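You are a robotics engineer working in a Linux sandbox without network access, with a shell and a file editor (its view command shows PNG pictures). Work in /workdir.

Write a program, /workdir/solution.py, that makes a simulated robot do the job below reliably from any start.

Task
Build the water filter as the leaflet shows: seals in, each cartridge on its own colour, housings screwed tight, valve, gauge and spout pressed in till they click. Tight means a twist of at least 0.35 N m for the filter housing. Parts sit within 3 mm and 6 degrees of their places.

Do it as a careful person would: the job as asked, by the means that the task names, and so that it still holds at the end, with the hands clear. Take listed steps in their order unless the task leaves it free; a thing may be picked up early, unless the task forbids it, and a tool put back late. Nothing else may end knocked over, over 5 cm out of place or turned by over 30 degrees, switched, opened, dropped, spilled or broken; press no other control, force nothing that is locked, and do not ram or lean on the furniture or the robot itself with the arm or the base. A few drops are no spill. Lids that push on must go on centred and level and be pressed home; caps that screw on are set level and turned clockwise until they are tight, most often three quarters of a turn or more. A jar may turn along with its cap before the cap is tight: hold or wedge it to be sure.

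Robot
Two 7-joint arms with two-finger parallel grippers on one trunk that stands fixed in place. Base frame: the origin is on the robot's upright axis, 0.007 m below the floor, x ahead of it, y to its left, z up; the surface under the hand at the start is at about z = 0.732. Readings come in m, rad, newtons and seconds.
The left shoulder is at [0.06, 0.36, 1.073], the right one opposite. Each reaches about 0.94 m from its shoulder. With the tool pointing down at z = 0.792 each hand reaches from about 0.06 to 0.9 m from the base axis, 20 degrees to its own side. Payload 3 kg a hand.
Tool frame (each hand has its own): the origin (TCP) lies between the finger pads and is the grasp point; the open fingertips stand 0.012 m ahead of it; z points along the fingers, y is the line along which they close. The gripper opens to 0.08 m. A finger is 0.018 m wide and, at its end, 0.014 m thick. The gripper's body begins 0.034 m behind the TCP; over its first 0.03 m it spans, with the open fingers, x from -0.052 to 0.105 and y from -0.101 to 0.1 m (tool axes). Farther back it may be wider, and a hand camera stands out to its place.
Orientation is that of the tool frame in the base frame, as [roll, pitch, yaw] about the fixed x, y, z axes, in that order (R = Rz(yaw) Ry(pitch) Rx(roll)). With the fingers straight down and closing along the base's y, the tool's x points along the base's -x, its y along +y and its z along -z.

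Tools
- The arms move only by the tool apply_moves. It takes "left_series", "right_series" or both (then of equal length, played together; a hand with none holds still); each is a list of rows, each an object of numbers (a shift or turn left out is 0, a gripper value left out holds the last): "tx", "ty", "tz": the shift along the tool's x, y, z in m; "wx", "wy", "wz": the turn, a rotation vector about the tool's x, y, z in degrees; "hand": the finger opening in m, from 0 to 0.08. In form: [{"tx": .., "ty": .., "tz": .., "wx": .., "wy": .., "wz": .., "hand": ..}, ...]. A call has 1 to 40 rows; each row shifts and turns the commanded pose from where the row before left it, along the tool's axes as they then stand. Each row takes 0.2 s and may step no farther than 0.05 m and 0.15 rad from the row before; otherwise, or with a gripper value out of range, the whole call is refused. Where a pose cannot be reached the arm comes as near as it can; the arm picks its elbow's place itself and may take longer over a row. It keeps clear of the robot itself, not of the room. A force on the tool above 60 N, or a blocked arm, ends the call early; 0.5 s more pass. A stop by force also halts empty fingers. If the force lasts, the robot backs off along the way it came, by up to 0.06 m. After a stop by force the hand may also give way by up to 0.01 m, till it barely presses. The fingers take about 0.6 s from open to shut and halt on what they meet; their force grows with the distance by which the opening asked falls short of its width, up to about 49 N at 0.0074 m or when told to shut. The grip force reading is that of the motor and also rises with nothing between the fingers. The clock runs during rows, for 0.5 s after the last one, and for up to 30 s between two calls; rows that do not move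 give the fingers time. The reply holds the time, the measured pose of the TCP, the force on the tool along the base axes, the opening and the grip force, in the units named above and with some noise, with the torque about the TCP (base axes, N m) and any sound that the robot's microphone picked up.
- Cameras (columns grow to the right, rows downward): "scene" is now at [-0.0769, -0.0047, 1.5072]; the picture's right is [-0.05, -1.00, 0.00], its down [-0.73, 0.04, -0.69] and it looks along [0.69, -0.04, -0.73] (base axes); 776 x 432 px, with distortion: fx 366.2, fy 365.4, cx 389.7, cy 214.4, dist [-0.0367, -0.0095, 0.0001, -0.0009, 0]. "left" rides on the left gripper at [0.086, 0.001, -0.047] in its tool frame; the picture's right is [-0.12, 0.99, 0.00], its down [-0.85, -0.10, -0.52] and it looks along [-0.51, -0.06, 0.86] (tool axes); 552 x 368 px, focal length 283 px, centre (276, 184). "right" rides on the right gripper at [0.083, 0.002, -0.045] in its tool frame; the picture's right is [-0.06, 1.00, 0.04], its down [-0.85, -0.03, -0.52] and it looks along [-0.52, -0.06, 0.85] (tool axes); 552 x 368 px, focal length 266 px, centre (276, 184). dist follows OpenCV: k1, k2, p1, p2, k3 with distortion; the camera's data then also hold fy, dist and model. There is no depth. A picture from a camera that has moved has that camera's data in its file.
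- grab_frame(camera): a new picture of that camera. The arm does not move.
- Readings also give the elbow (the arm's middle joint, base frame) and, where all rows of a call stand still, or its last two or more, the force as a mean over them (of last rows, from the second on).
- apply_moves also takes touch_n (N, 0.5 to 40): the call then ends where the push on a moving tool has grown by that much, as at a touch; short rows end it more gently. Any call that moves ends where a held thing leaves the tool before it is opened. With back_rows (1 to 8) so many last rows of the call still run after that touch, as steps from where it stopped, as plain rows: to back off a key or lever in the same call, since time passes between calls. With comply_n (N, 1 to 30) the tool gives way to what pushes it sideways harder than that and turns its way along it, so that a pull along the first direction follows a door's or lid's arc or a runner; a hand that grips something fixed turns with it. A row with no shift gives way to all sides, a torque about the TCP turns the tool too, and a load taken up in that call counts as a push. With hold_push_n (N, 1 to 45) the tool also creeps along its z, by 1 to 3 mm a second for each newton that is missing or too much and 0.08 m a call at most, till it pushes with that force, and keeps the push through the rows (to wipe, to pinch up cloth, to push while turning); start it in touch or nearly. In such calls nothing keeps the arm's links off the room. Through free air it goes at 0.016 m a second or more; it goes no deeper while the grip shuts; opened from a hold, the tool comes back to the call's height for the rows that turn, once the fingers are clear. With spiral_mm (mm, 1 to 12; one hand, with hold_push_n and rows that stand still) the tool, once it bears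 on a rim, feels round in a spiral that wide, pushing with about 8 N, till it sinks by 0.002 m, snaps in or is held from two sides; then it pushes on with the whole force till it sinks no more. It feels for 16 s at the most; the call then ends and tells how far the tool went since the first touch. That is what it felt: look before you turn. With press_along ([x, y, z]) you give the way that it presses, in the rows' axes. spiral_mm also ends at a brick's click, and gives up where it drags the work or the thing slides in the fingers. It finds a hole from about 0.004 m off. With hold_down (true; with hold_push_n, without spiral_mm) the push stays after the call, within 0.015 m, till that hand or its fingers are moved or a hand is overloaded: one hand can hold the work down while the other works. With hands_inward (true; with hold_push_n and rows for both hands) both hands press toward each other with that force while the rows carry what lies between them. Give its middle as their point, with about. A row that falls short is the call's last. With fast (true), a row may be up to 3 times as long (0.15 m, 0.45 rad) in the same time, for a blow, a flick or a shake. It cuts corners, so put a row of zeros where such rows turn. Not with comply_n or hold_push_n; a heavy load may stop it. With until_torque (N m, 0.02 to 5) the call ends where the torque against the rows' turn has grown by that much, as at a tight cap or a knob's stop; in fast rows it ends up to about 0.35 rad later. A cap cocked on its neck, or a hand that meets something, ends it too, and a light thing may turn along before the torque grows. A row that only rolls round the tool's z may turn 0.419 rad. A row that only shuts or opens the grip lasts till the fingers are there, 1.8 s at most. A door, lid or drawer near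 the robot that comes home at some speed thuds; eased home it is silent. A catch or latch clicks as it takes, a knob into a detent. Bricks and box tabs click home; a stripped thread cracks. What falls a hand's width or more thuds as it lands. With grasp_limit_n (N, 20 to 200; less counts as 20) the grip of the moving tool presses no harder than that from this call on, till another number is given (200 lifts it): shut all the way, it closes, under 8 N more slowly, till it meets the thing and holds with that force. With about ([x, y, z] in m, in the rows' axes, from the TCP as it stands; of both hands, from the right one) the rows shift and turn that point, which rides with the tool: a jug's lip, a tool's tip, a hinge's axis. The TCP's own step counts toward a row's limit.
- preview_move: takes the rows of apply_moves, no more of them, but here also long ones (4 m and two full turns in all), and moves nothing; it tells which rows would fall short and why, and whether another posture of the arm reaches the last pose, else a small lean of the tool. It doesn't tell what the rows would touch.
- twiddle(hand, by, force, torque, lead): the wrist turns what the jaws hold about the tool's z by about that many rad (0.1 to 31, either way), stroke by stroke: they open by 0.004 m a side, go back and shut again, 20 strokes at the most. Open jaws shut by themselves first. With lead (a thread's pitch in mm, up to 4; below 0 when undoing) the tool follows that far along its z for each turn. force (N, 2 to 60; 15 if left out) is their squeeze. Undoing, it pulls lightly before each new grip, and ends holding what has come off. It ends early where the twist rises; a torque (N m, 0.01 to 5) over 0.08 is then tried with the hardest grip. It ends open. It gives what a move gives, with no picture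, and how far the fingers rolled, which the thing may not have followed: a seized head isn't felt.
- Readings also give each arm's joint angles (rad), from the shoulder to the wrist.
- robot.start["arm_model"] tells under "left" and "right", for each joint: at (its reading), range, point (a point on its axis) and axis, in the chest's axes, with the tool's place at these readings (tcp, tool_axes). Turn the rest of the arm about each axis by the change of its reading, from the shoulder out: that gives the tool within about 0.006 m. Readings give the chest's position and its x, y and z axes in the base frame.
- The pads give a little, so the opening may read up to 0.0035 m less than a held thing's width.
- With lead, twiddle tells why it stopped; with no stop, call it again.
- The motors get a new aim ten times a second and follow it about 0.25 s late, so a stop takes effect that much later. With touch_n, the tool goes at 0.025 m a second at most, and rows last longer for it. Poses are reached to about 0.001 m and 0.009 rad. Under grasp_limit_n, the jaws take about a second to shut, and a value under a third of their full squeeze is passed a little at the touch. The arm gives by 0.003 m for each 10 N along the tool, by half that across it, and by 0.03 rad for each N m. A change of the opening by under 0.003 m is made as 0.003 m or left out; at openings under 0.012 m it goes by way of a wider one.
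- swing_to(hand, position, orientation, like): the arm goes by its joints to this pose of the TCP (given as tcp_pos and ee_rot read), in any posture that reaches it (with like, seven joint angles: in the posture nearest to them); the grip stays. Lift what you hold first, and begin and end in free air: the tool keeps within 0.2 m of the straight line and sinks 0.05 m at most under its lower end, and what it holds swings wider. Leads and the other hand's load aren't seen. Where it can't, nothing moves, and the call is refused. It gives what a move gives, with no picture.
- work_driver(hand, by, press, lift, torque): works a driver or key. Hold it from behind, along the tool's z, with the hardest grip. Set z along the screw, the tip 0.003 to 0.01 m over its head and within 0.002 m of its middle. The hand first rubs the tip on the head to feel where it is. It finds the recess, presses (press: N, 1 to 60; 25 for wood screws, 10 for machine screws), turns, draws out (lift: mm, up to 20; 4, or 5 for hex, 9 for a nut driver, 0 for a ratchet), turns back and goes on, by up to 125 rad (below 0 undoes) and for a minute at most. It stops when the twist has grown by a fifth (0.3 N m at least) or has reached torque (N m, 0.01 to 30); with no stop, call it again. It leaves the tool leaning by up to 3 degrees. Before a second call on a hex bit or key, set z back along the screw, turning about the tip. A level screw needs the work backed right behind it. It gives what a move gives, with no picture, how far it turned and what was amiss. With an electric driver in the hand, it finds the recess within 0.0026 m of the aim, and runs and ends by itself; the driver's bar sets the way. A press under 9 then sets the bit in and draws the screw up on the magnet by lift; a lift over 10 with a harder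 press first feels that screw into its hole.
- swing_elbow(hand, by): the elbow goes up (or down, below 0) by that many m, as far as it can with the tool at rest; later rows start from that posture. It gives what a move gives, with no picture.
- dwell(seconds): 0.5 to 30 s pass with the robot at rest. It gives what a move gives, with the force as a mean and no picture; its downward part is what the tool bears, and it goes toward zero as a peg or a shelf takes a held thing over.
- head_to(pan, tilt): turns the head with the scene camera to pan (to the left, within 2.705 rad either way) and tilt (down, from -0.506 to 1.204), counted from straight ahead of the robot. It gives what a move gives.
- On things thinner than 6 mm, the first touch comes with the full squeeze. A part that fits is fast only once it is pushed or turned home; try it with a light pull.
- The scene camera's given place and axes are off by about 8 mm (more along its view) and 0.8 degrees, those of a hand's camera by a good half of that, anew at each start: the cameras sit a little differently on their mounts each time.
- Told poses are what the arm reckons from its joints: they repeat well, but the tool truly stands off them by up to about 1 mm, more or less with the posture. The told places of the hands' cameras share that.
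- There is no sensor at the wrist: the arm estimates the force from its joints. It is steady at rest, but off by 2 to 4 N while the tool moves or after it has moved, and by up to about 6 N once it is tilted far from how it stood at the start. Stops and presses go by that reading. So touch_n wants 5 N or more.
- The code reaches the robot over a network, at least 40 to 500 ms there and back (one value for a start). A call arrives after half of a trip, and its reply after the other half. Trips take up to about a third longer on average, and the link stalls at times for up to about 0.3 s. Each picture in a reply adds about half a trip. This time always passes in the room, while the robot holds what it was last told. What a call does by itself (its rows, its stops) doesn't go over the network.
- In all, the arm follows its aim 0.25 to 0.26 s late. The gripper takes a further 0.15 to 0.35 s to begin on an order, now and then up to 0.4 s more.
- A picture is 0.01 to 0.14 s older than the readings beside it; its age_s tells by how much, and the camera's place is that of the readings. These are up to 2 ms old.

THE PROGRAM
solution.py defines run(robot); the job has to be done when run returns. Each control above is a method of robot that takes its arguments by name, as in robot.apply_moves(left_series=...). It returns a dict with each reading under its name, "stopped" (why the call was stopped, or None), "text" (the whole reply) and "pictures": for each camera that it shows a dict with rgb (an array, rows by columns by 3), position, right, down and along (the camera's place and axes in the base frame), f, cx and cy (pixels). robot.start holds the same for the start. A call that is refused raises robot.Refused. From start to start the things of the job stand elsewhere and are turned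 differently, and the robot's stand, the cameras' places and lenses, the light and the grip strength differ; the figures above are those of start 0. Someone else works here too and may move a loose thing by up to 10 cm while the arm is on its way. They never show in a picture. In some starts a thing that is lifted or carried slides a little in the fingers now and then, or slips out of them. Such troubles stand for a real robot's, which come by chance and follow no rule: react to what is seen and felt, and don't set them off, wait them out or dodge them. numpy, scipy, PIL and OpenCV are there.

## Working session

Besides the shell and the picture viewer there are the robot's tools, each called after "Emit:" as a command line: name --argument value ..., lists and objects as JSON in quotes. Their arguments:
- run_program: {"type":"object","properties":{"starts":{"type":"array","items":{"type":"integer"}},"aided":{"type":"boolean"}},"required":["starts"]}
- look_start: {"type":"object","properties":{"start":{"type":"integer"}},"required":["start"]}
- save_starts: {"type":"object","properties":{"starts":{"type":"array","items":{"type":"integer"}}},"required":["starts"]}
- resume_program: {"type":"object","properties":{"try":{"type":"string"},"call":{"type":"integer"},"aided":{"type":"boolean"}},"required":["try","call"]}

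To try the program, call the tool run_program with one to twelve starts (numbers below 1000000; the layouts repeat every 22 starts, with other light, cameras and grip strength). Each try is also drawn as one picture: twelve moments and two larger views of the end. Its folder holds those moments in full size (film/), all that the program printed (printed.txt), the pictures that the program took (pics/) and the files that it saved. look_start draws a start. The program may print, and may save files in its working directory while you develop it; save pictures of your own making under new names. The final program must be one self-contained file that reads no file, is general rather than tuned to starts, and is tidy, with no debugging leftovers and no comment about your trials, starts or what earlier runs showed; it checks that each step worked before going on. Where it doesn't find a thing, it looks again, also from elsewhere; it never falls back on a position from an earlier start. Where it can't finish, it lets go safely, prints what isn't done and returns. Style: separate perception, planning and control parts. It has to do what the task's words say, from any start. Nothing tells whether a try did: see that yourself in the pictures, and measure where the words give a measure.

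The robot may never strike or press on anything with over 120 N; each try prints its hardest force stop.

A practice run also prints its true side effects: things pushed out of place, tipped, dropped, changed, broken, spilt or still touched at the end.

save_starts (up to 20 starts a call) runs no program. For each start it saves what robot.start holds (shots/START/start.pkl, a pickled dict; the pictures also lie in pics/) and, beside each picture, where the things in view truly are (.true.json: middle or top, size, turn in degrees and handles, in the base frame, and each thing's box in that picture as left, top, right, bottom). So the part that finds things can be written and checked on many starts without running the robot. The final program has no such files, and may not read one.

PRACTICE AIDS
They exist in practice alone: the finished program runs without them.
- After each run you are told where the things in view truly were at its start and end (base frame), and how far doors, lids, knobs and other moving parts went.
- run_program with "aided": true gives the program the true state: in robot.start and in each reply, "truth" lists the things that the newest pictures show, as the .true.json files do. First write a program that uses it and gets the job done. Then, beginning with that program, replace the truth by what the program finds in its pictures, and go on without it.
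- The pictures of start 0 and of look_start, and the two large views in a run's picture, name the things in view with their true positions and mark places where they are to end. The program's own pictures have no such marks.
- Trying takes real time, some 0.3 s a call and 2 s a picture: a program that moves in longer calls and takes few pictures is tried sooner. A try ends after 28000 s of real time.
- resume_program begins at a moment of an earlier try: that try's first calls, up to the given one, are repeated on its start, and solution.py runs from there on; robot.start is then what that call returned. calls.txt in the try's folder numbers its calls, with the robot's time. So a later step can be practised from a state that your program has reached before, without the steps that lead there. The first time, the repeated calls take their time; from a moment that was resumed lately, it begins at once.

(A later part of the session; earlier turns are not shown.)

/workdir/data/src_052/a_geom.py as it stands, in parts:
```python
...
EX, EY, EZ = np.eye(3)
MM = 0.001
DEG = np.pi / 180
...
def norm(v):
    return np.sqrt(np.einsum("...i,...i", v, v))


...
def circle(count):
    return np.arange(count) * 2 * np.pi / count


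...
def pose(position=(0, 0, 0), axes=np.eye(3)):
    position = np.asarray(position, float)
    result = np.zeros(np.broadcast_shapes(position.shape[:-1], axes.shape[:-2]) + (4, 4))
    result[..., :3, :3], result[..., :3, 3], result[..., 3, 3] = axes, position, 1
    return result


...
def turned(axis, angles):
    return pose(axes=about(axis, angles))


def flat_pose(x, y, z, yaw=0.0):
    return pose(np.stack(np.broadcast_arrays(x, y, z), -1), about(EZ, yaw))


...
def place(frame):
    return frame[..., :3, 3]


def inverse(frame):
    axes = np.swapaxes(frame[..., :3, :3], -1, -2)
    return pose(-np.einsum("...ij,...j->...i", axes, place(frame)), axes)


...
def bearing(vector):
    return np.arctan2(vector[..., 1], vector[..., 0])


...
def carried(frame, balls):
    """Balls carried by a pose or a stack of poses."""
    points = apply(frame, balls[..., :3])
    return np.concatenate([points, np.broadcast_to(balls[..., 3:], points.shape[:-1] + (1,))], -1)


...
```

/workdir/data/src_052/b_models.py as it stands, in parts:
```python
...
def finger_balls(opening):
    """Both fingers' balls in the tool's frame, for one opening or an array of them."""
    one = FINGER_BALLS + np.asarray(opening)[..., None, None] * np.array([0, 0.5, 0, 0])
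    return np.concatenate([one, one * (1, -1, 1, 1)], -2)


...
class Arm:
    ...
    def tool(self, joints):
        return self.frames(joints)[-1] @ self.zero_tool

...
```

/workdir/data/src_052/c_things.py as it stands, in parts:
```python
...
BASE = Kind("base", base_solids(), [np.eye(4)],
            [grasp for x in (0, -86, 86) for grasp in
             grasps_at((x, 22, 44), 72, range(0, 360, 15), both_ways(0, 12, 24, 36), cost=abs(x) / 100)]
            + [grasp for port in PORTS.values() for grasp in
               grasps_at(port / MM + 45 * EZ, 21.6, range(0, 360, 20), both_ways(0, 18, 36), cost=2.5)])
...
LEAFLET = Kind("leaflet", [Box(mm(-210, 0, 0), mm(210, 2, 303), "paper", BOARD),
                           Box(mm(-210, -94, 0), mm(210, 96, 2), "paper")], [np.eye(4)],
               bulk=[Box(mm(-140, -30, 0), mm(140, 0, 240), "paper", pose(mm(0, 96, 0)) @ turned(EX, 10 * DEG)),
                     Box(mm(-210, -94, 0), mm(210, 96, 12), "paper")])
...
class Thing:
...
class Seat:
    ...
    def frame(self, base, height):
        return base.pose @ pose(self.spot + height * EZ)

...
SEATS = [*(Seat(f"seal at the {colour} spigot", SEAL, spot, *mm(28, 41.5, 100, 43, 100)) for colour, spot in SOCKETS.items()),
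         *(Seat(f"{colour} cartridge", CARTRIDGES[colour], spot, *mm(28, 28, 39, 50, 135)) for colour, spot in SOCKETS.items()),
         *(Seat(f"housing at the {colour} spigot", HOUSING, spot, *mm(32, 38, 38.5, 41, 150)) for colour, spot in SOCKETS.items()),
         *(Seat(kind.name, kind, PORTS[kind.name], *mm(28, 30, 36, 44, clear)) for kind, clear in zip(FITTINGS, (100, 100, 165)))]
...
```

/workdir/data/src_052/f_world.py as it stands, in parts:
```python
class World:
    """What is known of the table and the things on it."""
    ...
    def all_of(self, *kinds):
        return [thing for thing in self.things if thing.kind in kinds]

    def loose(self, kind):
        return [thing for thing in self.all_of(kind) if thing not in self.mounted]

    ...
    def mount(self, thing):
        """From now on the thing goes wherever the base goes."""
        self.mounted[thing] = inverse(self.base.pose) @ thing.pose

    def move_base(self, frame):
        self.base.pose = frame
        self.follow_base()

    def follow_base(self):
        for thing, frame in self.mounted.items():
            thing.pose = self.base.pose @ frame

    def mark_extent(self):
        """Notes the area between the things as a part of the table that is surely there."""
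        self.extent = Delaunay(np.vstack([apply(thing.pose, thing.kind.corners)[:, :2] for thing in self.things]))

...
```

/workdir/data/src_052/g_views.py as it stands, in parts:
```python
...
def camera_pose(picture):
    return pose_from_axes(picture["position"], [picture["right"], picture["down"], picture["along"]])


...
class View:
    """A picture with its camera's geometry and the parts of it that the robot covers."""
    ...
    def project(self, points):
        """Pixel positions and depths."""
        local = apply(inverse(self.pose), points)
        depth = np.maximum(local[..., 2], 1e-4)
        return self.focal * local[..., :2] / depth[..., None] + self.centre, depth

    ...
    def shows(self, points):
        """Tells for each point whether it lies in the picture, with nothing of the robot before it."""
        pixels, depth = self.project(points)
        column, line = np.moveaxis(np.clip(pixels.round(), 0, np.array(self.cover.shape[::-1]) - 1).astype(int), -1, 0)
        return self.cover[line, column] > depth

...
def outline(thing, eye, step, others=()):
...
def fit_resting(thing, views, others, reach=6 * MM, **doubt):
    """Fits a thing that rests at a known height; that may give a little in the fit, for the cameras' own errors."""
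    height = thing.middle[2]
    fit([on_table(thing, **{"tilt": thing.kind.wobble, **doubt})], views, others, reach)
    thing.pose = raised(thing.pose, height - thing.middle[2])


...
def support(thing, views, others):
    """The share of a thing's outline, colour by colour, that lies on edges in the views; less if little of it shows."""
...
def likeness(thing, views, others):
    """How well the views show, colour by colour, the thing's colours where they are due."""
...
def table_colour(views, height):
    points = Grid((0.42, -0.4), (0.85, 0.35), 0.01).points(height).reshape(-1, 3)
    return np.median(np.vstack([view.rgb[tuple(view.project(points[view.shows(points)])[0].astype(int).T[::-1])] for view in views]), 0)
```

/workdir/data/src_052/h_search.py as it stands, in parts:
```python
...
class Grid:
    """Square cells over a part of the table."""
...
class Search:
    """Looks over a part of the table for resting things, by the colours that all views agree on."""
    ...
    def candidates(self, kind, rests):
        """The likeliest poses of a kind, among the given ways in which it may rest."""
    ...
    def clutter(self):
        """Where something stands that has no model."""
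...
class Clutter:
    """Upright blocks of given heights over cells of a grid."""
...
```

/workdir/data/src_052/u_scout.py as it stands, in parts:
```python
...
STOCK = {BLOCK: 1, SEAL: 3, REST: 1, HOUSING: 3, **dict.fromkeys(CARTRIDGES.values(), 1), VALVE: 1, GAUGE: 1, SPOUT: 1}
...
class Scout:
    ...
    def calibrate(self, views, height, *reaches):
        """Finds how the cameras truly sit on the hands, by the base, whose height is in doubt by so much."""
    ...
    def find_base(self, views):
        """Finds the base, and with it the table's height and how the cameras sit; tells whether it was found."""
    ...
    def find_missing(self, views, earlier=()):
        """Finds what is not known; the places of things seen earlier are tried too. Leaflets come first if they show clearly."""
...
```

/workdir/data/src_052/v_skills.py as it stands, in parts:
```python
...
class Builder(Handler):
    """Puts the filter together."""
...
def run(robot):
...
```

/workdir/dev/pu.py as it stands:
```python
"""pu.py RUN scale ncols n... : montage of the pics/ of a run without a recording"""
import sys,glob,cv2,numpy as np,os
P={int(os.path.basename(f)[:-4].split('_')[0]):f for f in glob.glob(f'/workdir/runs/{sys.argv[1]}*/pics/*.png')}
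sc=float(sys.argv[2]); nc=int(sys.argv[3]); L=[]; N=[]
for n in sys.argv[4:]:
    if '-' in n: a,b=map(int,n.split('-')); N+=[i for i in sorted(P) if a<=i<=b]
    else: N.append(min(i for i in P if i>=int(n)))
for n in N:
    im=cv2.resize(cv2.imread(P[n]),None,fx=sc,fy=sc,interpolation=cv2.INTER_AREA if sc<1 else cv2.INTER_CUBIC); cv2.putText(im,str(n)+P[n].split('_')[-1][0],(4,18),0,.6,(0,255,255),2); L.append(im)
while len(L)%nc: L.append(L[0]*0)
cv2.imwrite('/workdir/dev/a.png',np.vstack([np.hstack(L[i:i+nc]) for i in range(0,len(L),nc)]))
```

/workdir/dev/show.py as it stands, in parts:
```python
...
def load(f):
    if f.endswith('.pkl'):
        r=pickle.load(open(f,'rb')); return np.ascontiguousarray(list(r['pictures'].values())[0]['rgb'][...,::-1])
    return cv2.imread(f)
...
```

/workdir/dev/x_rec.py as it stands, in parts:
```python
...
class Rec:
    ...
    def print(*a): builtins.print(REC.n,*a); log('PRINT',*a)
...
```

View /workdir/dev/a.png

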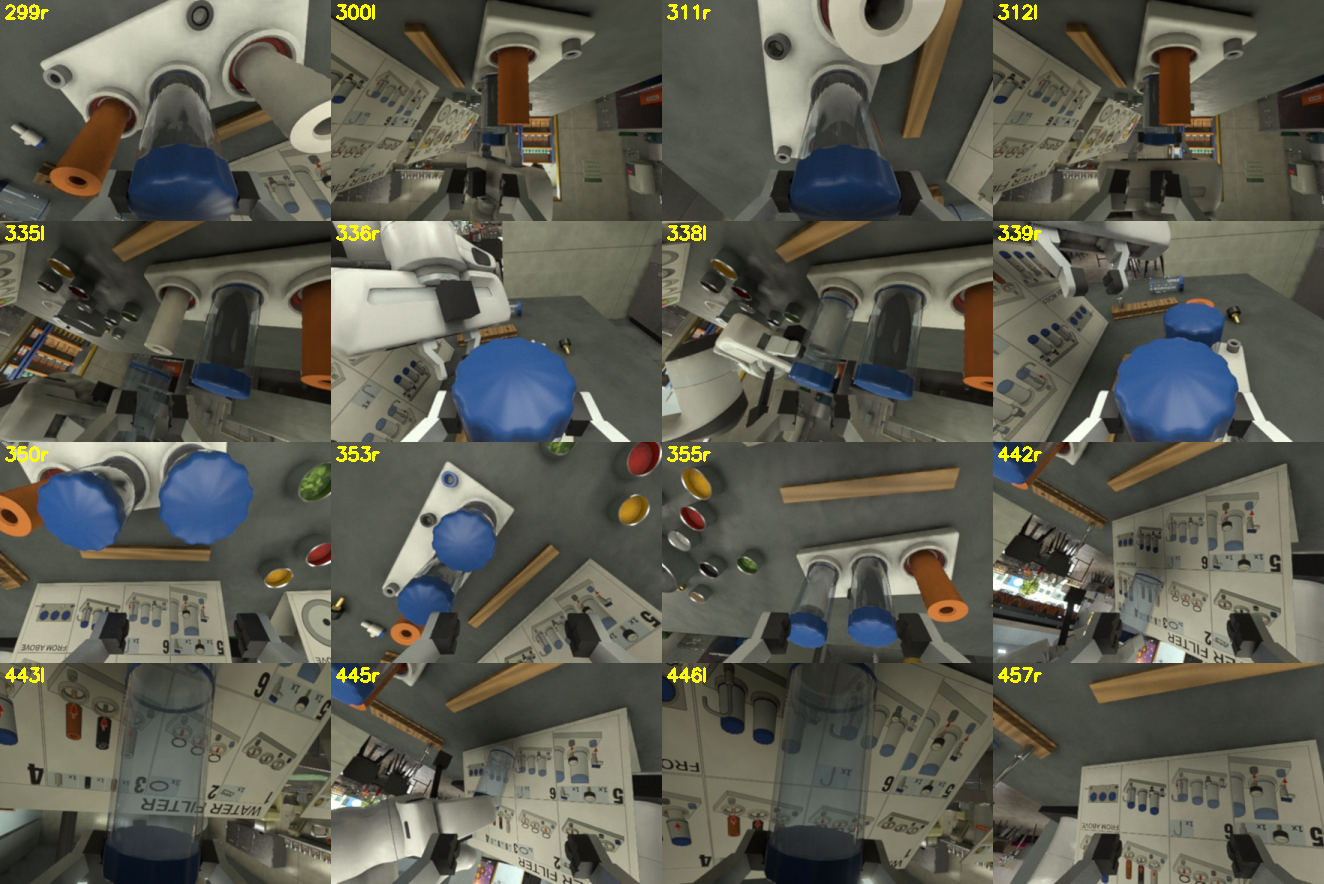

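Emit:
save_starts --starts '[227,228,240]'

```text
shots/227: start.pkl, pics/000_scene.true.json, pics/000_right.true.json, pics/000_left.true.json
shots/228: start.pkl, pics/000_scene.true.json, pics/000_right.true.json, pics/000_left.true.json
shots/240: start.pkl, pics/000_scene.true.json, pics/000_right.true.json, pics/000_left.true.json
```

```bash
cd /workdir && cat src/h_search.py; cat dev/vis.py | head -20
```

```text
PROBES = 32
COCKED = [np.eye(4), *pose(axes=rotation(8 * DEG * heading(circle(8))))]
UNLIKELY, DOUBTFUL, LIKELY, CERTAIN = 0.05, 0.14, 0.28, 0.5


def score_of(pair):
    return pair[0]


class Grid:
    """Square cells over a part of the table."""

    def __init__(self, low, high, step):
        self.low, self.step = np.array(low[:2]), step
        self.shape = tuple(int(count) + 1 for count in (np.array(high[:2]) - self.low) / step)

    def cells(self, points):
        cells = np.clip(np.round((points[..., :2] - self.low) / self.step), 0, np.array(self.shape) - 1).astype(int)
        return cells[..., 0], cells[..., 1]

    def points(self, height):
        x, y = np.indices(self.shape) * self.step + self.low[:, None, None]
        return np.stack([x, y, np.full(self.shape, height)], -1)


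def leaflet_probes():
    """Points on both sides of the foot and of the two flanks of a leaflet's board."""
    along, up = np.linspace(-0.19, 0.19, 16)[:, None] * EX, np.linspace(0.023, 0.207, 9)[:, None] * EZ
    return [("paper", 2.0, apply(BOARD, along + 0.023 * EZ), apply(BOARD, along) - 0.018 * EY)] + [
        ("paper", 1.0, apply(BOARD, up + side * 0.195 * EX), apply(BOARD, up + side * 0.225 * EX)) for side in (-1, 1)]


@cache
def probes(kind, rest):
    """For each colour of a resting thing: its weight, points within it and points just beside it."""
    if kind is LEAFLET:
        return leaflet_probes()
    frame, half = kind.rests[rest], kind.reach + 3 * kind.grain
    cells, solids = Grid((-half, -half), (half, half), kind.grain / 3).points(0), Thing(kind, frame).looks
    tops, feet = (np.array([side - side * solid.first_hit(apply(inverse(frame), cells + side * EZ), -side * frame[2, :3])
                            for solid in solids]) for side in (1, -1))
    uppermost = np.where(np.isfinite(tops.max(0)), tops.argmax(0), -1)
    groups = []
    for colour in sorted({solid.colour for solid in solids}):
        patch = np.isin(uppermost, [index for index, solid in enumerate(solids) if solid.colour == colour])
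        depth = ndimage.distance_transform_edt(patch)
        if depth.max() < 2:
            continue
        distance, nearest = ndimage.distance_transform_edt(~patch, return_indices=True)
        sets = []
        for zone in (depth >= min(depth.max(), 2), (distance >= 3) & (distance <= 5)):
            chosen = np.random.default_rng(0).permutation(np.argwhere(zone))[:PROBES].T
            owners = tuple(nearest[:, chosen[0], chosen[1]])
            top, foot = (heights[(uppermost[owners], *owners)] for heights in (tops, feet))
            shares = np.resize((0.95, 0.5, 0.95, 0.25), len(top))
            sets.append(cells[tuple(chosen)] + (foot + shares * (top - foot))[:, None] * EZ)
        groups.append((colour, patch.sum() ** 0.25, *sets))
    return groups


class Search:
    """Looks over a part of the table for resting things, by the colours that all views agree on."""

    def __init__(self, views, world, low, high):
        self.views, self.world, self.low, self.high = views, world, low, high
        self.scenes = [view.scene(world.things) for view in views]

    def layers(self, grid, colour, height, alone=False):
        """For each view, how much it shows a colour at each cell of a level grid and whether it shows the cell at all.

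        Nothing shows before a known thing that may look the same.
        """
        points = grid.points(height).astype(np.float32)
        distinct = ~np.isin(COLOURS, ("paper", colour, "white" if colour in ("table", "paper", "metal") else ""))
        distinct[COLOURS.index("table")] = True
        for view, (depths, behind) in zip(self.views, self.scenes):
            flat = view.flattened(np.dstack([view.colours[colour], depths * distinct[behind]]), grid, height)
            ahead = points @ view.pose[:3, 2].astype(np.float32) - np.float32(place(view.pose) @ view.pose[:3, 2])
            yield flat[..., 0], flat[..., 1] > np.maximum(ahead - 0.006, 8 if alone else 0.01)

    def agreement(self, grid, colour, height):
        values, seen = map(np.array, zip(*self.layers(grid, colour, height)))
        count = seen.sum(0, dtype=np.float32)
        if colour == "table":
            value = (values * seen).max(0) * ramp(count, -0.5, min(len(self.views), 2))
        else:
            value = np.exp((np.log(values + 0.08) * seen).sum(0) / np.maximum(count, 1)) - 0.08
        trust = count / (count + 0.7)
        return np.dstack([value * trust, trust])

    def candidates(self, kind, rests):
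        """The likeliest poses of a kind, among the given ways in which it may rest."""
        grid, found = Grid(self.low, self.high, kind.grain), []
        rim, (lines, columns) = int(1.5 * kind.reach / grid.step) + 5, grid.shape

        @cache
        def layer(colour, level):
            return np.pad(self.agreement(grid, colour, self.world.table + 2 * grid.step * level), ((rim,), (rim,), (0,)))

        def mean(colour, points, yaw, unseen):
            total = np.zeros(grid.shape + (2,), np.float32)
            for line, column, level in np.round(points @ about(EZ, yaw).T / grid.step / (1, 1, 2) + (rim, rim, 0)).astype(int):
                total += layer(colour, level)[line:line + lines, column:column + columns]
            return (total[..., 0] + unseen * 0.15 * len(points)) / (total[..., 1] + 0.15 * len(points))

        on_top = ramp(mean("table", 1.4 * kind.reach * heading(circle(PROBES)), 0, 0), *((0, 0.25) if kind is LEAFLET else (0.2, 0.65)))
        for index in rests:
            rest = kind.rests[index]
            yaws = circle(1 if kind.round and abs(rest[2, 2]) > 0.99 else min(int(3 * kind.reach / grid.step), 72))
            groups = probes(kind, index)
            scores = np.array([sum(weight * np.log(np.maximum(mean(colour, inner, yaw, 0) - mean(colour, outer, yaw, 0.3), 0) + 0.1)
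                                   for colour, weight, inner, outer in groups) for yaw in yaws], np.float32)
            scores = (np.exp(scores / sum(group[1] for group in groups)) - 0.1) * on_top
            apart = int(0.6 * kind.reach / grid.step) | 1
            tops = ndimage.maximum_filter(scores, (len(yaws) // 4 | 1, apart, apart), mode=("wrap", "nearest", "nearest"))
            peaks = np.argwhere((scores == tops) & (scores > 0.06))
            for rank, peak in enumerate(sorted(map(tuple, peaks), key=lambda peak: -scores[peak])[:20]):
                frame = flat_pose(*(grid.low + grid.step * np.array(peak[1:])), self.world.table, yaws[peak[0]]) @ rest
                found.append((scores[peak] / (3 + rank + 2 * index), scores[peak], Thing(kind, frame)))
        return [guess[1:] for guess in sorted(found, key=score_of, reverse=True)]

    def sift(self, guesses):
        """Of the first guesses those that stand clear of the known things, each slid into place, the best first."""
        known = self.world.things
        free = itertools.islice((guess for guess in guesses if not any(map(guess[1].overlaps, known))), 20)
        found = [(score if thing.kind is LEAFLET else score ** 0.5 * slide(thing, self.views, known, thing.kind.reach / 20, (8, 8, 0)),
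                  thing) for score, thing in free]
        return sorted(found, key=score_of, reverse=True)

    def best(self, guesses, **doubt):
        """Fits the first guesses, and gives the best with its credit."""
        known, best = self.world.things, (0.0, 0.0, None)
        for score, thing in guesses[:5]:
            reach = min(0.2 * thing.kind.reach, 0.025)
            for share in (1, 0.5):
                fit_resting(thing, self.views, known, share * reach, shift=1.5 * reach / MM, **doubt)
            if not any(map(thing.overlaps, known)):
                trust = credit(thing, self.views, known)
                best = max(best, (trust * np.sqrt(score), trust, thing), key=score_of)
            if best[1] > CERTAIN:
                break
        return best[1:]

    def find(self, kind):
        """The best supported resting thing of a kind that is not known yet, with its credit."""
        result = self.best(self.sift(self.candidates(kind, range(min(kind.usual, len(kind.rests))))))
        if result[0] < LIKELY and len(kind.rests) > kind.usual:
            trust, thing = self.best(self.sift(self.candidates(kind, range(kind.usual, len(kind.rests)))))
            result = max(result, (0.6 * trust, thing), key=score_of)
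        return result

    def in_block(self):
        """The spout as it stands in its block, with its credit. Chrome shows faintly, so a fit at the very hole counts threefold."""
        known, spouts = self.world.things, []
        for block in self.world.all_of(BLOCK):
            fit_resting(block, self.views, known, 4 * MM)
            spouts += [Thing(SPOUT, frame) for frame in block.pose @ SPOUT_IN_BLOCK]
        exact = [(3 * credit(spout, self.views, known), spout) for spout in spouts]
        return max([*exact, self.best([(1, replace(spout)) for spout in spouts], tilt=3)], key=score_of)

    def patches(self, kind, count):
        """The points in space round which the views agree best on a kind's most telling colour."""
        grid, balls = Grid(self.low, self.high, 3 * MM), kind.mark.balls()
        size = (balls[:, :3].std(0).max() + balls[:, 3].mean() / 2) / grid.step
        volume = np.dstack([self.agreement(grid, kind.mark.colour, self.world.table + level * grid.step)[..., 0] for level in range(34)])
        volume = ndimage.gaussian_filter(volume ** 2, size, mode="constant") - ndimage.gaussian_filter(volume ** 2, 2 * size)
        peaks = np.argwhere((volume == ndimage.maximum_filter(volume, 9)) & (volume > 0.1 * volume.max()))
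        return [(*grid.low, self.world.table) + grid.step * peak for peak in peaks[np.argsort(-volume[tuple(peaks.T)])[:count]]]

    def settle(self, things):
        """Fits guesses that may lie any way, and gives the best with its credit."""
        known, found = self.world.things, [(0.0, None)]
        for thing in things:
            for share in (0.2, 0.1):
                fit([Unknown(thing, 5, 20)], self.views, known, share * thing.kind.reach)
            if thing.kind.lowest(thing.pose) > self.world.table - 3 * MM and not any(map(thing.overlaps, known)):
                found.append((credit(thing, self.views, known), thing))
        return max(found, key=score_of)

    def scattered(self, kind):
        """Guesses at a thing that lies any way round the patches of its colour, each slid into place, the best first."""
        turns, guesses = pose(axes=Rotation.random(200 if kind.round else 600, random_state=0).as_matrix()), []
        if len(kind.solids) == 1:
            turns = turns[turns[:, 2, 2] > 0]
        for point, turn in itertools.product(self.patches(kind, 2), turns):
            thing = Thing(kind, pose(point) @ turn @ pose(-kind.mark.balls()[:, :3].mean(0)))
            if -8 * MM < kind.lowest(thing.pose) - self.world.table < COLLAR_TOP + 8 * MM:
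                guesses.append((slide(thing, self.views, self.world.things, kind.reach / 14, (2, 2, 2)), thing))
        return sorted(guesses, key=score_of, reverse=True)

    def tumbled(self, kind):
        """The best supported thing of a kind in any pose, lying on or leaning against something, with its credit."""
        guesses = self.sift(self.candidates(kind, range(kind.usual, len(kind.rests)))) if kind is SPOUT else self.scattered(kind)
        trust, best = self.settle(thing for _, thing in guesses[:20])
        shakes = pose(kind.middle, rotation(np.random.default_rng(0).normal(0, (0.15, 0.15, 0.6), (12, 3)))) @ pose(-kind.middle)
        return max((trust, best), self.settle(Thing(kind, best.pose @ shake) for shake in shakes if best), key=score_of)

    def in_seat(self, seat):
        """The part that best fits the views in a seat, at any depth, turned any way or cocked, with its credit."""
        known, kind, found = self.world.things, seat.kind, []
        heights = spread((seat.loose - seat.home) / 2, 5 * MM) + (seat.loose + seat.home) / 2
        for height, turn in itertools.product(heights, COCKED if kind is HOUSING else turned(EZ, circle(1 if kind.round else 12))):
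            part = Thing(kind, seat.frame(self.world.base, height) @ turn)
            fit([on_table(part, 1.5, 20, 6, 8)], self.views, known)
            found.append((credit(part, self.views, known) * (kind is SEAL or seat.holds(self.world.base, part, 2)), part))
        return max(found, key=score_of)

    def clutter(self):
        """Where something stands that has no model."""
        grid = Grid(self.low, self.high, 5 * MM)
        shares = []
        for colour in ("table", "paper"):
            values, seen = map(np.array, zip(*self.layers(grid, colour, self.world.table + 0.03, alone=True)))
            shares.append(((values * seen).sum(0) + 0.2 * (colour == "table")) / (seen.sum(0) + 0.2))
        taken, points = shares[0] < 0.55, grid.points(self.world.table + 0.015)
        for thing in self.world.things:
            taken &= thing.kind.distance(apply(inverse(thing.pose), points)) > 0.014
        taken = ndimage.binary_opening(ndimage.binary_closing(taken, iterations=2), iterations=3)
        wide = ndimage.binary_opening(taken, iterations=13)
        tall = ndimage.binary_opening(taken & (shares[1] > 0.3), iterations=7)
        return Clutter(grid, {0.04: taken & ~wide, 0.14: tall})


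class Clutter:
    """Upright blocks of given heights over cells of a grid."""

    def __init__(self, grid, blocks):
        self.grid = grid
        self.gaps = {height: ndimage.distance_transform_edt(~cells) * grid.step - 8 * MM
                     for height, cells in blocks.items() if cells.any()}

    def distance(self, points, height):
        cells = self.grid.cells(points)
        return np.min([np.maximum(gaps[cells], height - top) for top, gaps in self.gaps.items()], axis=0, initial=np.inf)
from load import *
import time
def survey(n):
    d=pickle.load(open(f'/workdir/data/s{n}.pkl','rb')); arms={h:Arm(d['start'],h) for h in HANDS}
    cams={h:Camera(d['mounts'][h]) for h in HANDS}; views=[]
    for c,p,l in d['views'][1:]:
        L={h:Limb(arms[h],*l[h]) for h in HANDS}
        views.append(View(p,cams[c],np.vstack([carried(L[c].tool,finger_balls(L[c].opening)),L[other(c)].balls()])))
    G=Grid((.42,-.4),(.85,.35),.01).points(.73).reshape(-1,3)
    for c in cams.values():
        px=[v.rgb[tuple(v.project(G[v.shows(G)])[0].astype(int).T[::-1])] for v in views if v.camera is c]; c.grey=np.median(np.vstack(px),0)
    return d,cams,views
def draw(v,things,sc=1,crop=None,others=None):
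    im=cv2.resize(np.clip(v.rgb/v.camera.grey*95,0,255).astype(np.uint8)[...,::-1],None,fx=sc,fy=sc,interpolation=cv2.INTER_CUBIC)
    for t in things:
        l=outline(t,place(v.pose),max(.002,5/sc*norm(t.middle-place(v.pose))/v.focal),others or things); l=l[v.shows(l.points)]
        for p in (v.project(l.points)[0]+.5)*sc-.5:
            x,y=int(round(p[0])),int(round(p[1])); im[y:y+1+(sc>1),x:x+1+(sc>1)]=(0,255,0)
    if crop is not None:
        c=((v.project(crop[0])[0]+.5)*sc).astype(int); r=crop[1]; im=np.pad(im,((r,r),(r,r),(0,0))); c=np.clip(c,0,[552*sc-1,368*sc-1]).astype(int); im=im[c[1]:c[1]+2*r,c[0]:c[0]+2*r]
```

```bash
cd /workdir && cat > dev/u0.py <<'EOF'
"""exec it: offline views and world of a run that has no recording"""
import glob,sys,pickle,json,os,cv2,numpy as np
for f in sorted(glob.glob('/workdir/src/[a-z]_*.py')): exec(compile(open(f).read(),f,'exec'),globals())
np.set_printoptions(precision=3,suppress=True,linewidth=200)
def pics(run):
    P={}
    for f in sorted(glob.glob(f'/workdir/runs/{run}/pics/*.png')):
        n,h=os.path.basename(f)[:-4].split('_')
        if int(n): P[int(n)]=(h,f)
    return dict(sorted(P.items()))
class Off:
    def __init__(s,run):
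        s.run=run; s.P=pics(run)
        class Rb: pass
        rb=Rb(); rb.start=pickle.load(open(f'/workdir/shots/{run.split("start")[1]}/start.pkl','rb')); s.b=Builder(rb); s.sc=s.b.scout; s.w=s.b.world
    def view(s,n,opening=.08):
        h,f=s.P[n]; p=json.load(open(f[:-4]+'.json')); p['rgb']=cv2.imread(f)[...,::-1].copy(); c=s.sc.cameras[h]
        v=View(p,c,carried(camera_pose(p)@inverse(c.mount),finger_balls(opening))); v.n=n; v.tool=camera_pose(p)@inverse(c.mount); return v
    def views(s,a,b): return [s.view(n) for n in s.P if a<=n<=b]
    def stock(s):
        sc,w=s.sc,s.w; K={k.name:k for k in [BASE,LEAFLET,*STOCK]}; fn=f'/tmp/off_{s.run}.pkl'
        if not os.path.exists(fn):
            V=[s.view(n) for n in list(s.P)[:16]]; views=V[:10]
            for c in sc.cameras.values(): c.grey=table_colour([v for v in views if v.camera is c],w.table)
            sc.find_base(views); sc.find_missing(sc.calibrate(views,12,3))
            views=sc.calibrate(V[10:]+views,12,16,10,6,3); earlier,w.things=w.things,[w.base]; sc.find_missing(views,earlier)
            pickle.dump((w.table,[(t.kind.name,t.pose) for t in w.things],{h:(c.pose,c.grey) for h,c in sc.cameras.items()},(w.clutter.grid.__dict__,w.clutter.gaps)),open(fn,'wb'))
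        w.table,T,C,cl=pickle.load(open(fn,'rb')); w.things=[Thing(K[k],p) for k,p in T]
        g=Grid((0,0),(1,1),.1); g.__dict__=cl[0]; w.clutter=Clutter(g,{}); w.clutter.gaps=cl[1]; w.mark_extent()
        for h,c in sc.cameras.items(): c.pose,c.grey=C[h]
    def seat(s,i,loose=False):
        seat=SEATS[i]; t=s.w.loose(seat.kind)[0]; t.pose=seat.frame(s.w.base,seat.loose if loose else seat.home); s.w.mount(t); s.b.parts[seat]=t; return t
def fp(f): return '%s %.1f'%(place(f)*1e3,bearing(f[:3,0])/DEG)
def draw(v,things,sc=1,others=None):
    im=cv2.resize(np.clip(v.rgb/v.camera.grey*95,0,255).astype(np.uint8)[...,::-1],None,fx=sc,fy=sc,interpolation=cv2.INTER_CUBIC)
    for t in things:
        l=outline(t,place(v.pose),max(.002,5/sc*norm(t.middle-place(v.pose))/v.focal),others or things); l=l[v.shows(l.points)]
        for p in (v.project(l.points)[0]+.5)*sc-.5:
            x,y=int(round(p[0])),int(round(p[1])); im[y:y+2,x:x+2]=(0,255,0)
    return im
EOF
cat > dev/u1.py <<'EOF'
exec(open('/workdir/dev/u0.py').read())
o=Off('054_start227'); o.stock(); w=o.w; sc=o.sc
for t in w.things: print(t.kind.name,fp(t.pose))
for i in range(7): o.seat(i)
true=flat_pose(.731,-.171,w.table,98*DEG); w.move_base(true)
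h=o.seat(7,True)
V=o.views(353,381); fit_resting(w.base,V,w.things,4*MM); w.follow_base(); true=w.base.pose; print('true',fp(true))
v=[o.view(350,.066)]; e=(w.base,v,w.things); print('350',support(*e),likeness(*e)); ims=[draw(v[0],[w.base],1,w.things)]
fit_resting(w.base,v,w.things,8*MM); w.follow_base(); print(fp(w.base.pose),support(*e),likeness(*e)); ims.append(draw(v[0],[w.base],1,w.things))
cv2.imwrite('/workdir/dev/a.png',np.hstack(ims))
w.mounted.pop(h); w.things=[*w.all_of(BASE,LEAFLET),*w.mounted]; w.move_base(true)
e=(w.base,V,w.things); print('review true',support(*e),likeness(*e))
base=w.base
G=Search(V, World(w.table), base.middle - 0.25, base.middle + 0.25).candidates(BASE, [0])
for s,g in G[:4]:
    for turn in turned(EZ,circle(2)):
        w.move_base(g.pose@turn)
        for r in (25,12,5): fit_resting(base,V,w.things,r*MM,shift=1.5*r); w.follow_base()
        print('%.2f'%s,fp(g.pose),fp(base.pose),support(*e),likeness(*e))
EOF
OMP_NUM_THREADS=1 python dev/u1.py
```

```text
base [ 705.229 -168.042  729.388] 78.1
leaflet [ 395.874 -144.548  729.388] 93.5
leaflet [ 401.148 -717.654  729.388] 95.2
block [574.297 146.424 729.388] -71.6
seal [ 571.53  -186.637  743.388] -0.0
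seal [ 568.526 -101.604  743.388] 0.0
seal [ 570.603 -271.029  743.388] -0.0
rest [ 568.793 -191.019  729.388] 90.9
housing [839.181  -1.967 758.089] 101.3
housing [569.328 292.217 758.088] -171.2
housing [448.278 185.97  758.088] 12.6
black cartridge [ 810.117 -202.532  729.388] -0.0
white cartridge [ 460.387 -430.288  729.388] 0.0
orange cartridge [ 578.043 -354.308  729.388] 0.0
valve [763.581  97.956 738.388] -87.9
gauge [828.559  68.51  733.688] 101.9
spout [508.183 123.405 735.888] 108.4
true [ 729.95  -170.638  729.388] 98.3
350 0.5621783876513438 0.6495628479344142
[ 729.994 -170.574  729.388] 98.3 0.5596535644529004 0.6495628479344142
review true 0.6725343010858157 0.704464636026629
0.09 [ 734.437 -166.152  729.388] 95.0 [ 729.945 -170.649  729.388] 98.3 0.6724930023624988 0.7073659944440477
0.09 [ 734.437 -166.152  729.388] 95.0 [ 729.676 -170.854  729.388] -81.7 0.2566283718473447 0.20820786065569002
0.08 [ 496.194 -231.127  729.388] -70.0 [ 498.923 -232.882  729.388] -70.2 0.09522943537335121 0.1723117716737006
0.08 [ 496.194 -231.127  729.388] -70.0 [ 500.6   -222.945  729.388] 105.1 0.09144064563417202 0.0921323618645301
0.08 [ 485.365 -149.908  729.388] -70.0 [ 472.756 -147.867  729.388] -63.6 0.11249654430955872 0.2522938085496862
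0.08 [ 485.365 -149.908  729.388] -70.0 [ 491.784 -144.317  729.388] 108.3 0.10200617852373636 0.13886060965467956
0.08 [ 485.365 -214.883  729.388] 100.0 [ 483.049 -214.48   729.388] 98.6 0.09647599400145244 0.12390266978356483
0.08 [ 485.365 -214.883  729.388] 100.0 [ 489.854 -211.313  729.388] -78.6 0.085559682719746 0.12490739644656805
```

View /workdir/dev/a.png

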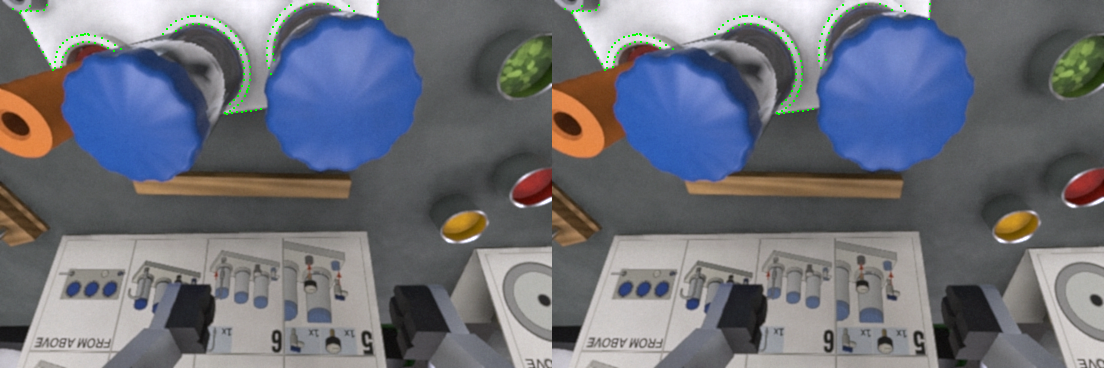

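```bash
cd /workdir && cat > dev/u2.py <<'EOF'
exec(open('/workdir/dev/u0.py').read())
o=Off(sys.argv[1]); o.stock(); w=o.w
for v in o.views(int(sys.argv[2]),int(sys.argv[3])):
    e,a=place(v.pose),v.pose[:3,2]; print(v.n,o.P[v.n][0][0],'tool',(place(v.tool)*1e3).round(),'z',v.tool[:3,2].round(2),'looks at',((e+a*(w.table+.04-e[2])/a[2])*1e3).round()[:2])
EOF
OMP_NUM_THREADS=1 python dev/u2.py 054_start227 273 470; python dev/pu.py 054_start227 0.45 6 358-432
```

```text
273 r tool [ 682. -162.  945.] z [-0.  0. -1.] looks at [ 617. -146.]
299 r tool [ 682. -161.  881.] z [ 0. -0. -1.] looks at [ 673. -139.]
300 l tool [673.  18. 904.] z [ 0.   -0.77 -0.64] looks at [ 679. -605.]
303 r tool [ 683. -161.  880.] z [ 0. -0. -1.] looks at [ 688. -138.]
304 l tool [673.  18. 904.] z [ 0.   -0.77 -0.64] looks at [ 679. -604.]
307 r tool [ 683. -161.  880.] z [ 0.  0. -1.] looks at [ 698. -142.]
308 l tool [674.  18. 903.] z [ 0.   -0.77 -0.64] looks at [ 679. -603.]
311 r tool [ 683. -160.  879.] z [-0.  0. -1.] looks at [ 697. -142.]
312 l tool [674.  18. 904.] z [ 0.   -0.77 -0.64] looks at [ 679. -604.]
315 r tool [ 683. -160.  938.] z [-0.  0. -1.] looks at [ 703. -101.]
317 r tool [ 705. -175.  971.] z [-0.13  0.22 -0.97] looks at [ 717. -197.]
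323 r tool [349. 194. 818.] z [ 0.09 -0.41 -0.91] looks at [339. 157.]
335 l tool [ 598. -164.  924.] z [ 0.3  -0.55 -0.78] looks at [ 770. -349.]
336 r tool [ 665. -252.  974.] z [-0.06  1.   -0.  ] looks at [610. 125.]
338 l tool [ 598. -164.  924.] z [ 0.3  -0.55 -0.78] looks at [ 766. -347.]
339 r tool [ 665. -251.  874.] z [-0.05  1.   -0.01] looks at [630. -22.]
350 r tool [ 664. -246.  944.] z [ 0. -0. -1.] looks at [ 601. -231.]
353 r tool [ 672. -259.  962.] z [ 0.13 -0.22 -0.97] looks at [ 662. -240.]
355 r tool [ 608. -193.  947.] z [-0.02 -0.14 -0.99] looks at [ 671. -244.]
358 r tool [ 631. -398.  880.] z [-0.14  0.73 -0.67] looks at [ 672. -235.]
361 l tool [ 537.  550. 1068.] z [ 0.37 -0.06 -0.93] looks at [566. 617.]
363 l tool [ 436.  329. 1073.] z [-0.01 -0.52 -0.85] looks at [428. 280.]
365 l tool [ 674.  363. 1056.] z [ 0.5   0.08 -0.86] looks at [755. 296.]
368 l tool [ 741.  175. 1057.] z [ 0.41 -0.27 -0.87] looks at [750.  72.]
370 l tool [ 517.   90. 1055.] z [-0.59  0.15 -0.8 ] looks at [413.  53.]
373 r tool [ 556. -644. 1065.] z [ 0.36 -0.43 -0.83] looks at [ 593. -670.]
375 r tool [ 526. -359. 1062.] z [ 0.25 -0.05 -0.97] looks at [ 468. -352.]
377 r tool [ 712. -487. 1041.] z [ 0.58 -0.22 -0.78] looks at [ 821. -442.]
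379 r tool [ 762. -230. 1048.] z [ 0.49 -0.15 -0.86] looks at [ 838. -164.]
381 r tool [ 567. -143. 1059.] z [-0.28 -0.35 -0.89] looks at [ 500. -117.]
385 l tool [621. 333. 952.] z [ 0.24  0.08 -0.97] looks at [636. 305.]
387 l tool [592. 253. 944.] z [ 0.09  0.02 -1.  ] looks at [636. 300.]
389 l tool [707. 205. 915.] z [-0.09  0.47 -0.88] looks at [643. 297.]
393 r tool [ 650. -273.  944.] z [ 0.23 -0.15 -0.96] looks at [ 664. -245.]
396 r tool [ 622. -196.  935.] z [ 0.1   0.05 -0.99] looks at [ 664. -241.]
398 r tool [ 634. -395.  866.] z [-0.15  0.73 -0.67] looks at [ 661. -262.]
400 r tool [ 704. -312.  938.] z [-0.11  0.54 -0.84] looks at [ 719. -262.]
402 r tool [ 781. -368.  900.] z [-0.06  0.42 -0.91] looks at [ 725. -268.]
404 r tool [ 688. -410.  866.] z [-0.15  0.73 -0.67] looks at [ 714. -279.]
407 r tool [ 774. -333.  938.] z [-0.11  0.54 -0.84] looks at [ 789. -283.]
409 r tool [ 817. -391.  908.] z [-0.06  0.3  -0.95] looks at [ 792. -287.]
412 r tool [ 822. -211.  931.] z [ 0.17 -0.38 -0.91] looks at [ 792. -274.]
416 l tool [638. 306. 948.] z [ 0.52 -0.   -0.85] looks at [687. 299.]
418 l tool [663. 180. 914.] z [ 0.04  0.36 -0.93] looks at [689. 286.]
421 l tool [733. 356. 942.] z [-0.26 -0.02 -0.96] looks at [692. 300.]
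424 r tool [ 661. -281.  939.] z [ 0.36 -0.13 -0.92] looks at [ 699. -248.]
426 r tool [ 673. -174.  930.] z [ 0.43 -0.19 -0.88] looks at [ 700. -243.]
428 r tool [ 602. -293.  910.] z [ 0.22  0.3  -0.93] looks at [ 696. -249.]
432 l tool [719. 330. 807.] z [-0.55 -0.31 -0.78] looks at [666. 316.]
442 r tool [ 589. -305.  962.] z [-0.29  0.5  -0.82] looks at [342. -28.]
443 l tool [ 453. -130.  998.] z [-0.77 -0.26 -0.59] looks at [-1887. -1070.]
445 r tool [ 589. -306.  962.] z [-0.29  0.5  -0.82] looks at [343. -28.]
446 l tool [ 452. -131.  895.] z [-0.77 -0.26 -0.58] looks at [-563. -540.]
457 r tool [ 549. -192.  922.] z [-0.25  0.2  -0.95] looks at [ 441. -127.]
460 r tool [545. -59. 922.] z [-0.27 -0.15 -0.95] looks at [ 445. -134.]
463 r tool [ 383. -380. 1016.] z [-0.28  0.63 -0.72] looks at [ 453. -123.]
466 l tool [ 487.  286. 1043.] z [ 0.14  0.23 -0.96] looks at [533. 247.]
468 l tool [ 585.  166. 1023.] z [ 0.11  0.35 -0.93] looks at [509. 277.]
470 l tool [507.  77. 966.] z [-0.22  0.62 -0.75] looks at [548. 294.]
```

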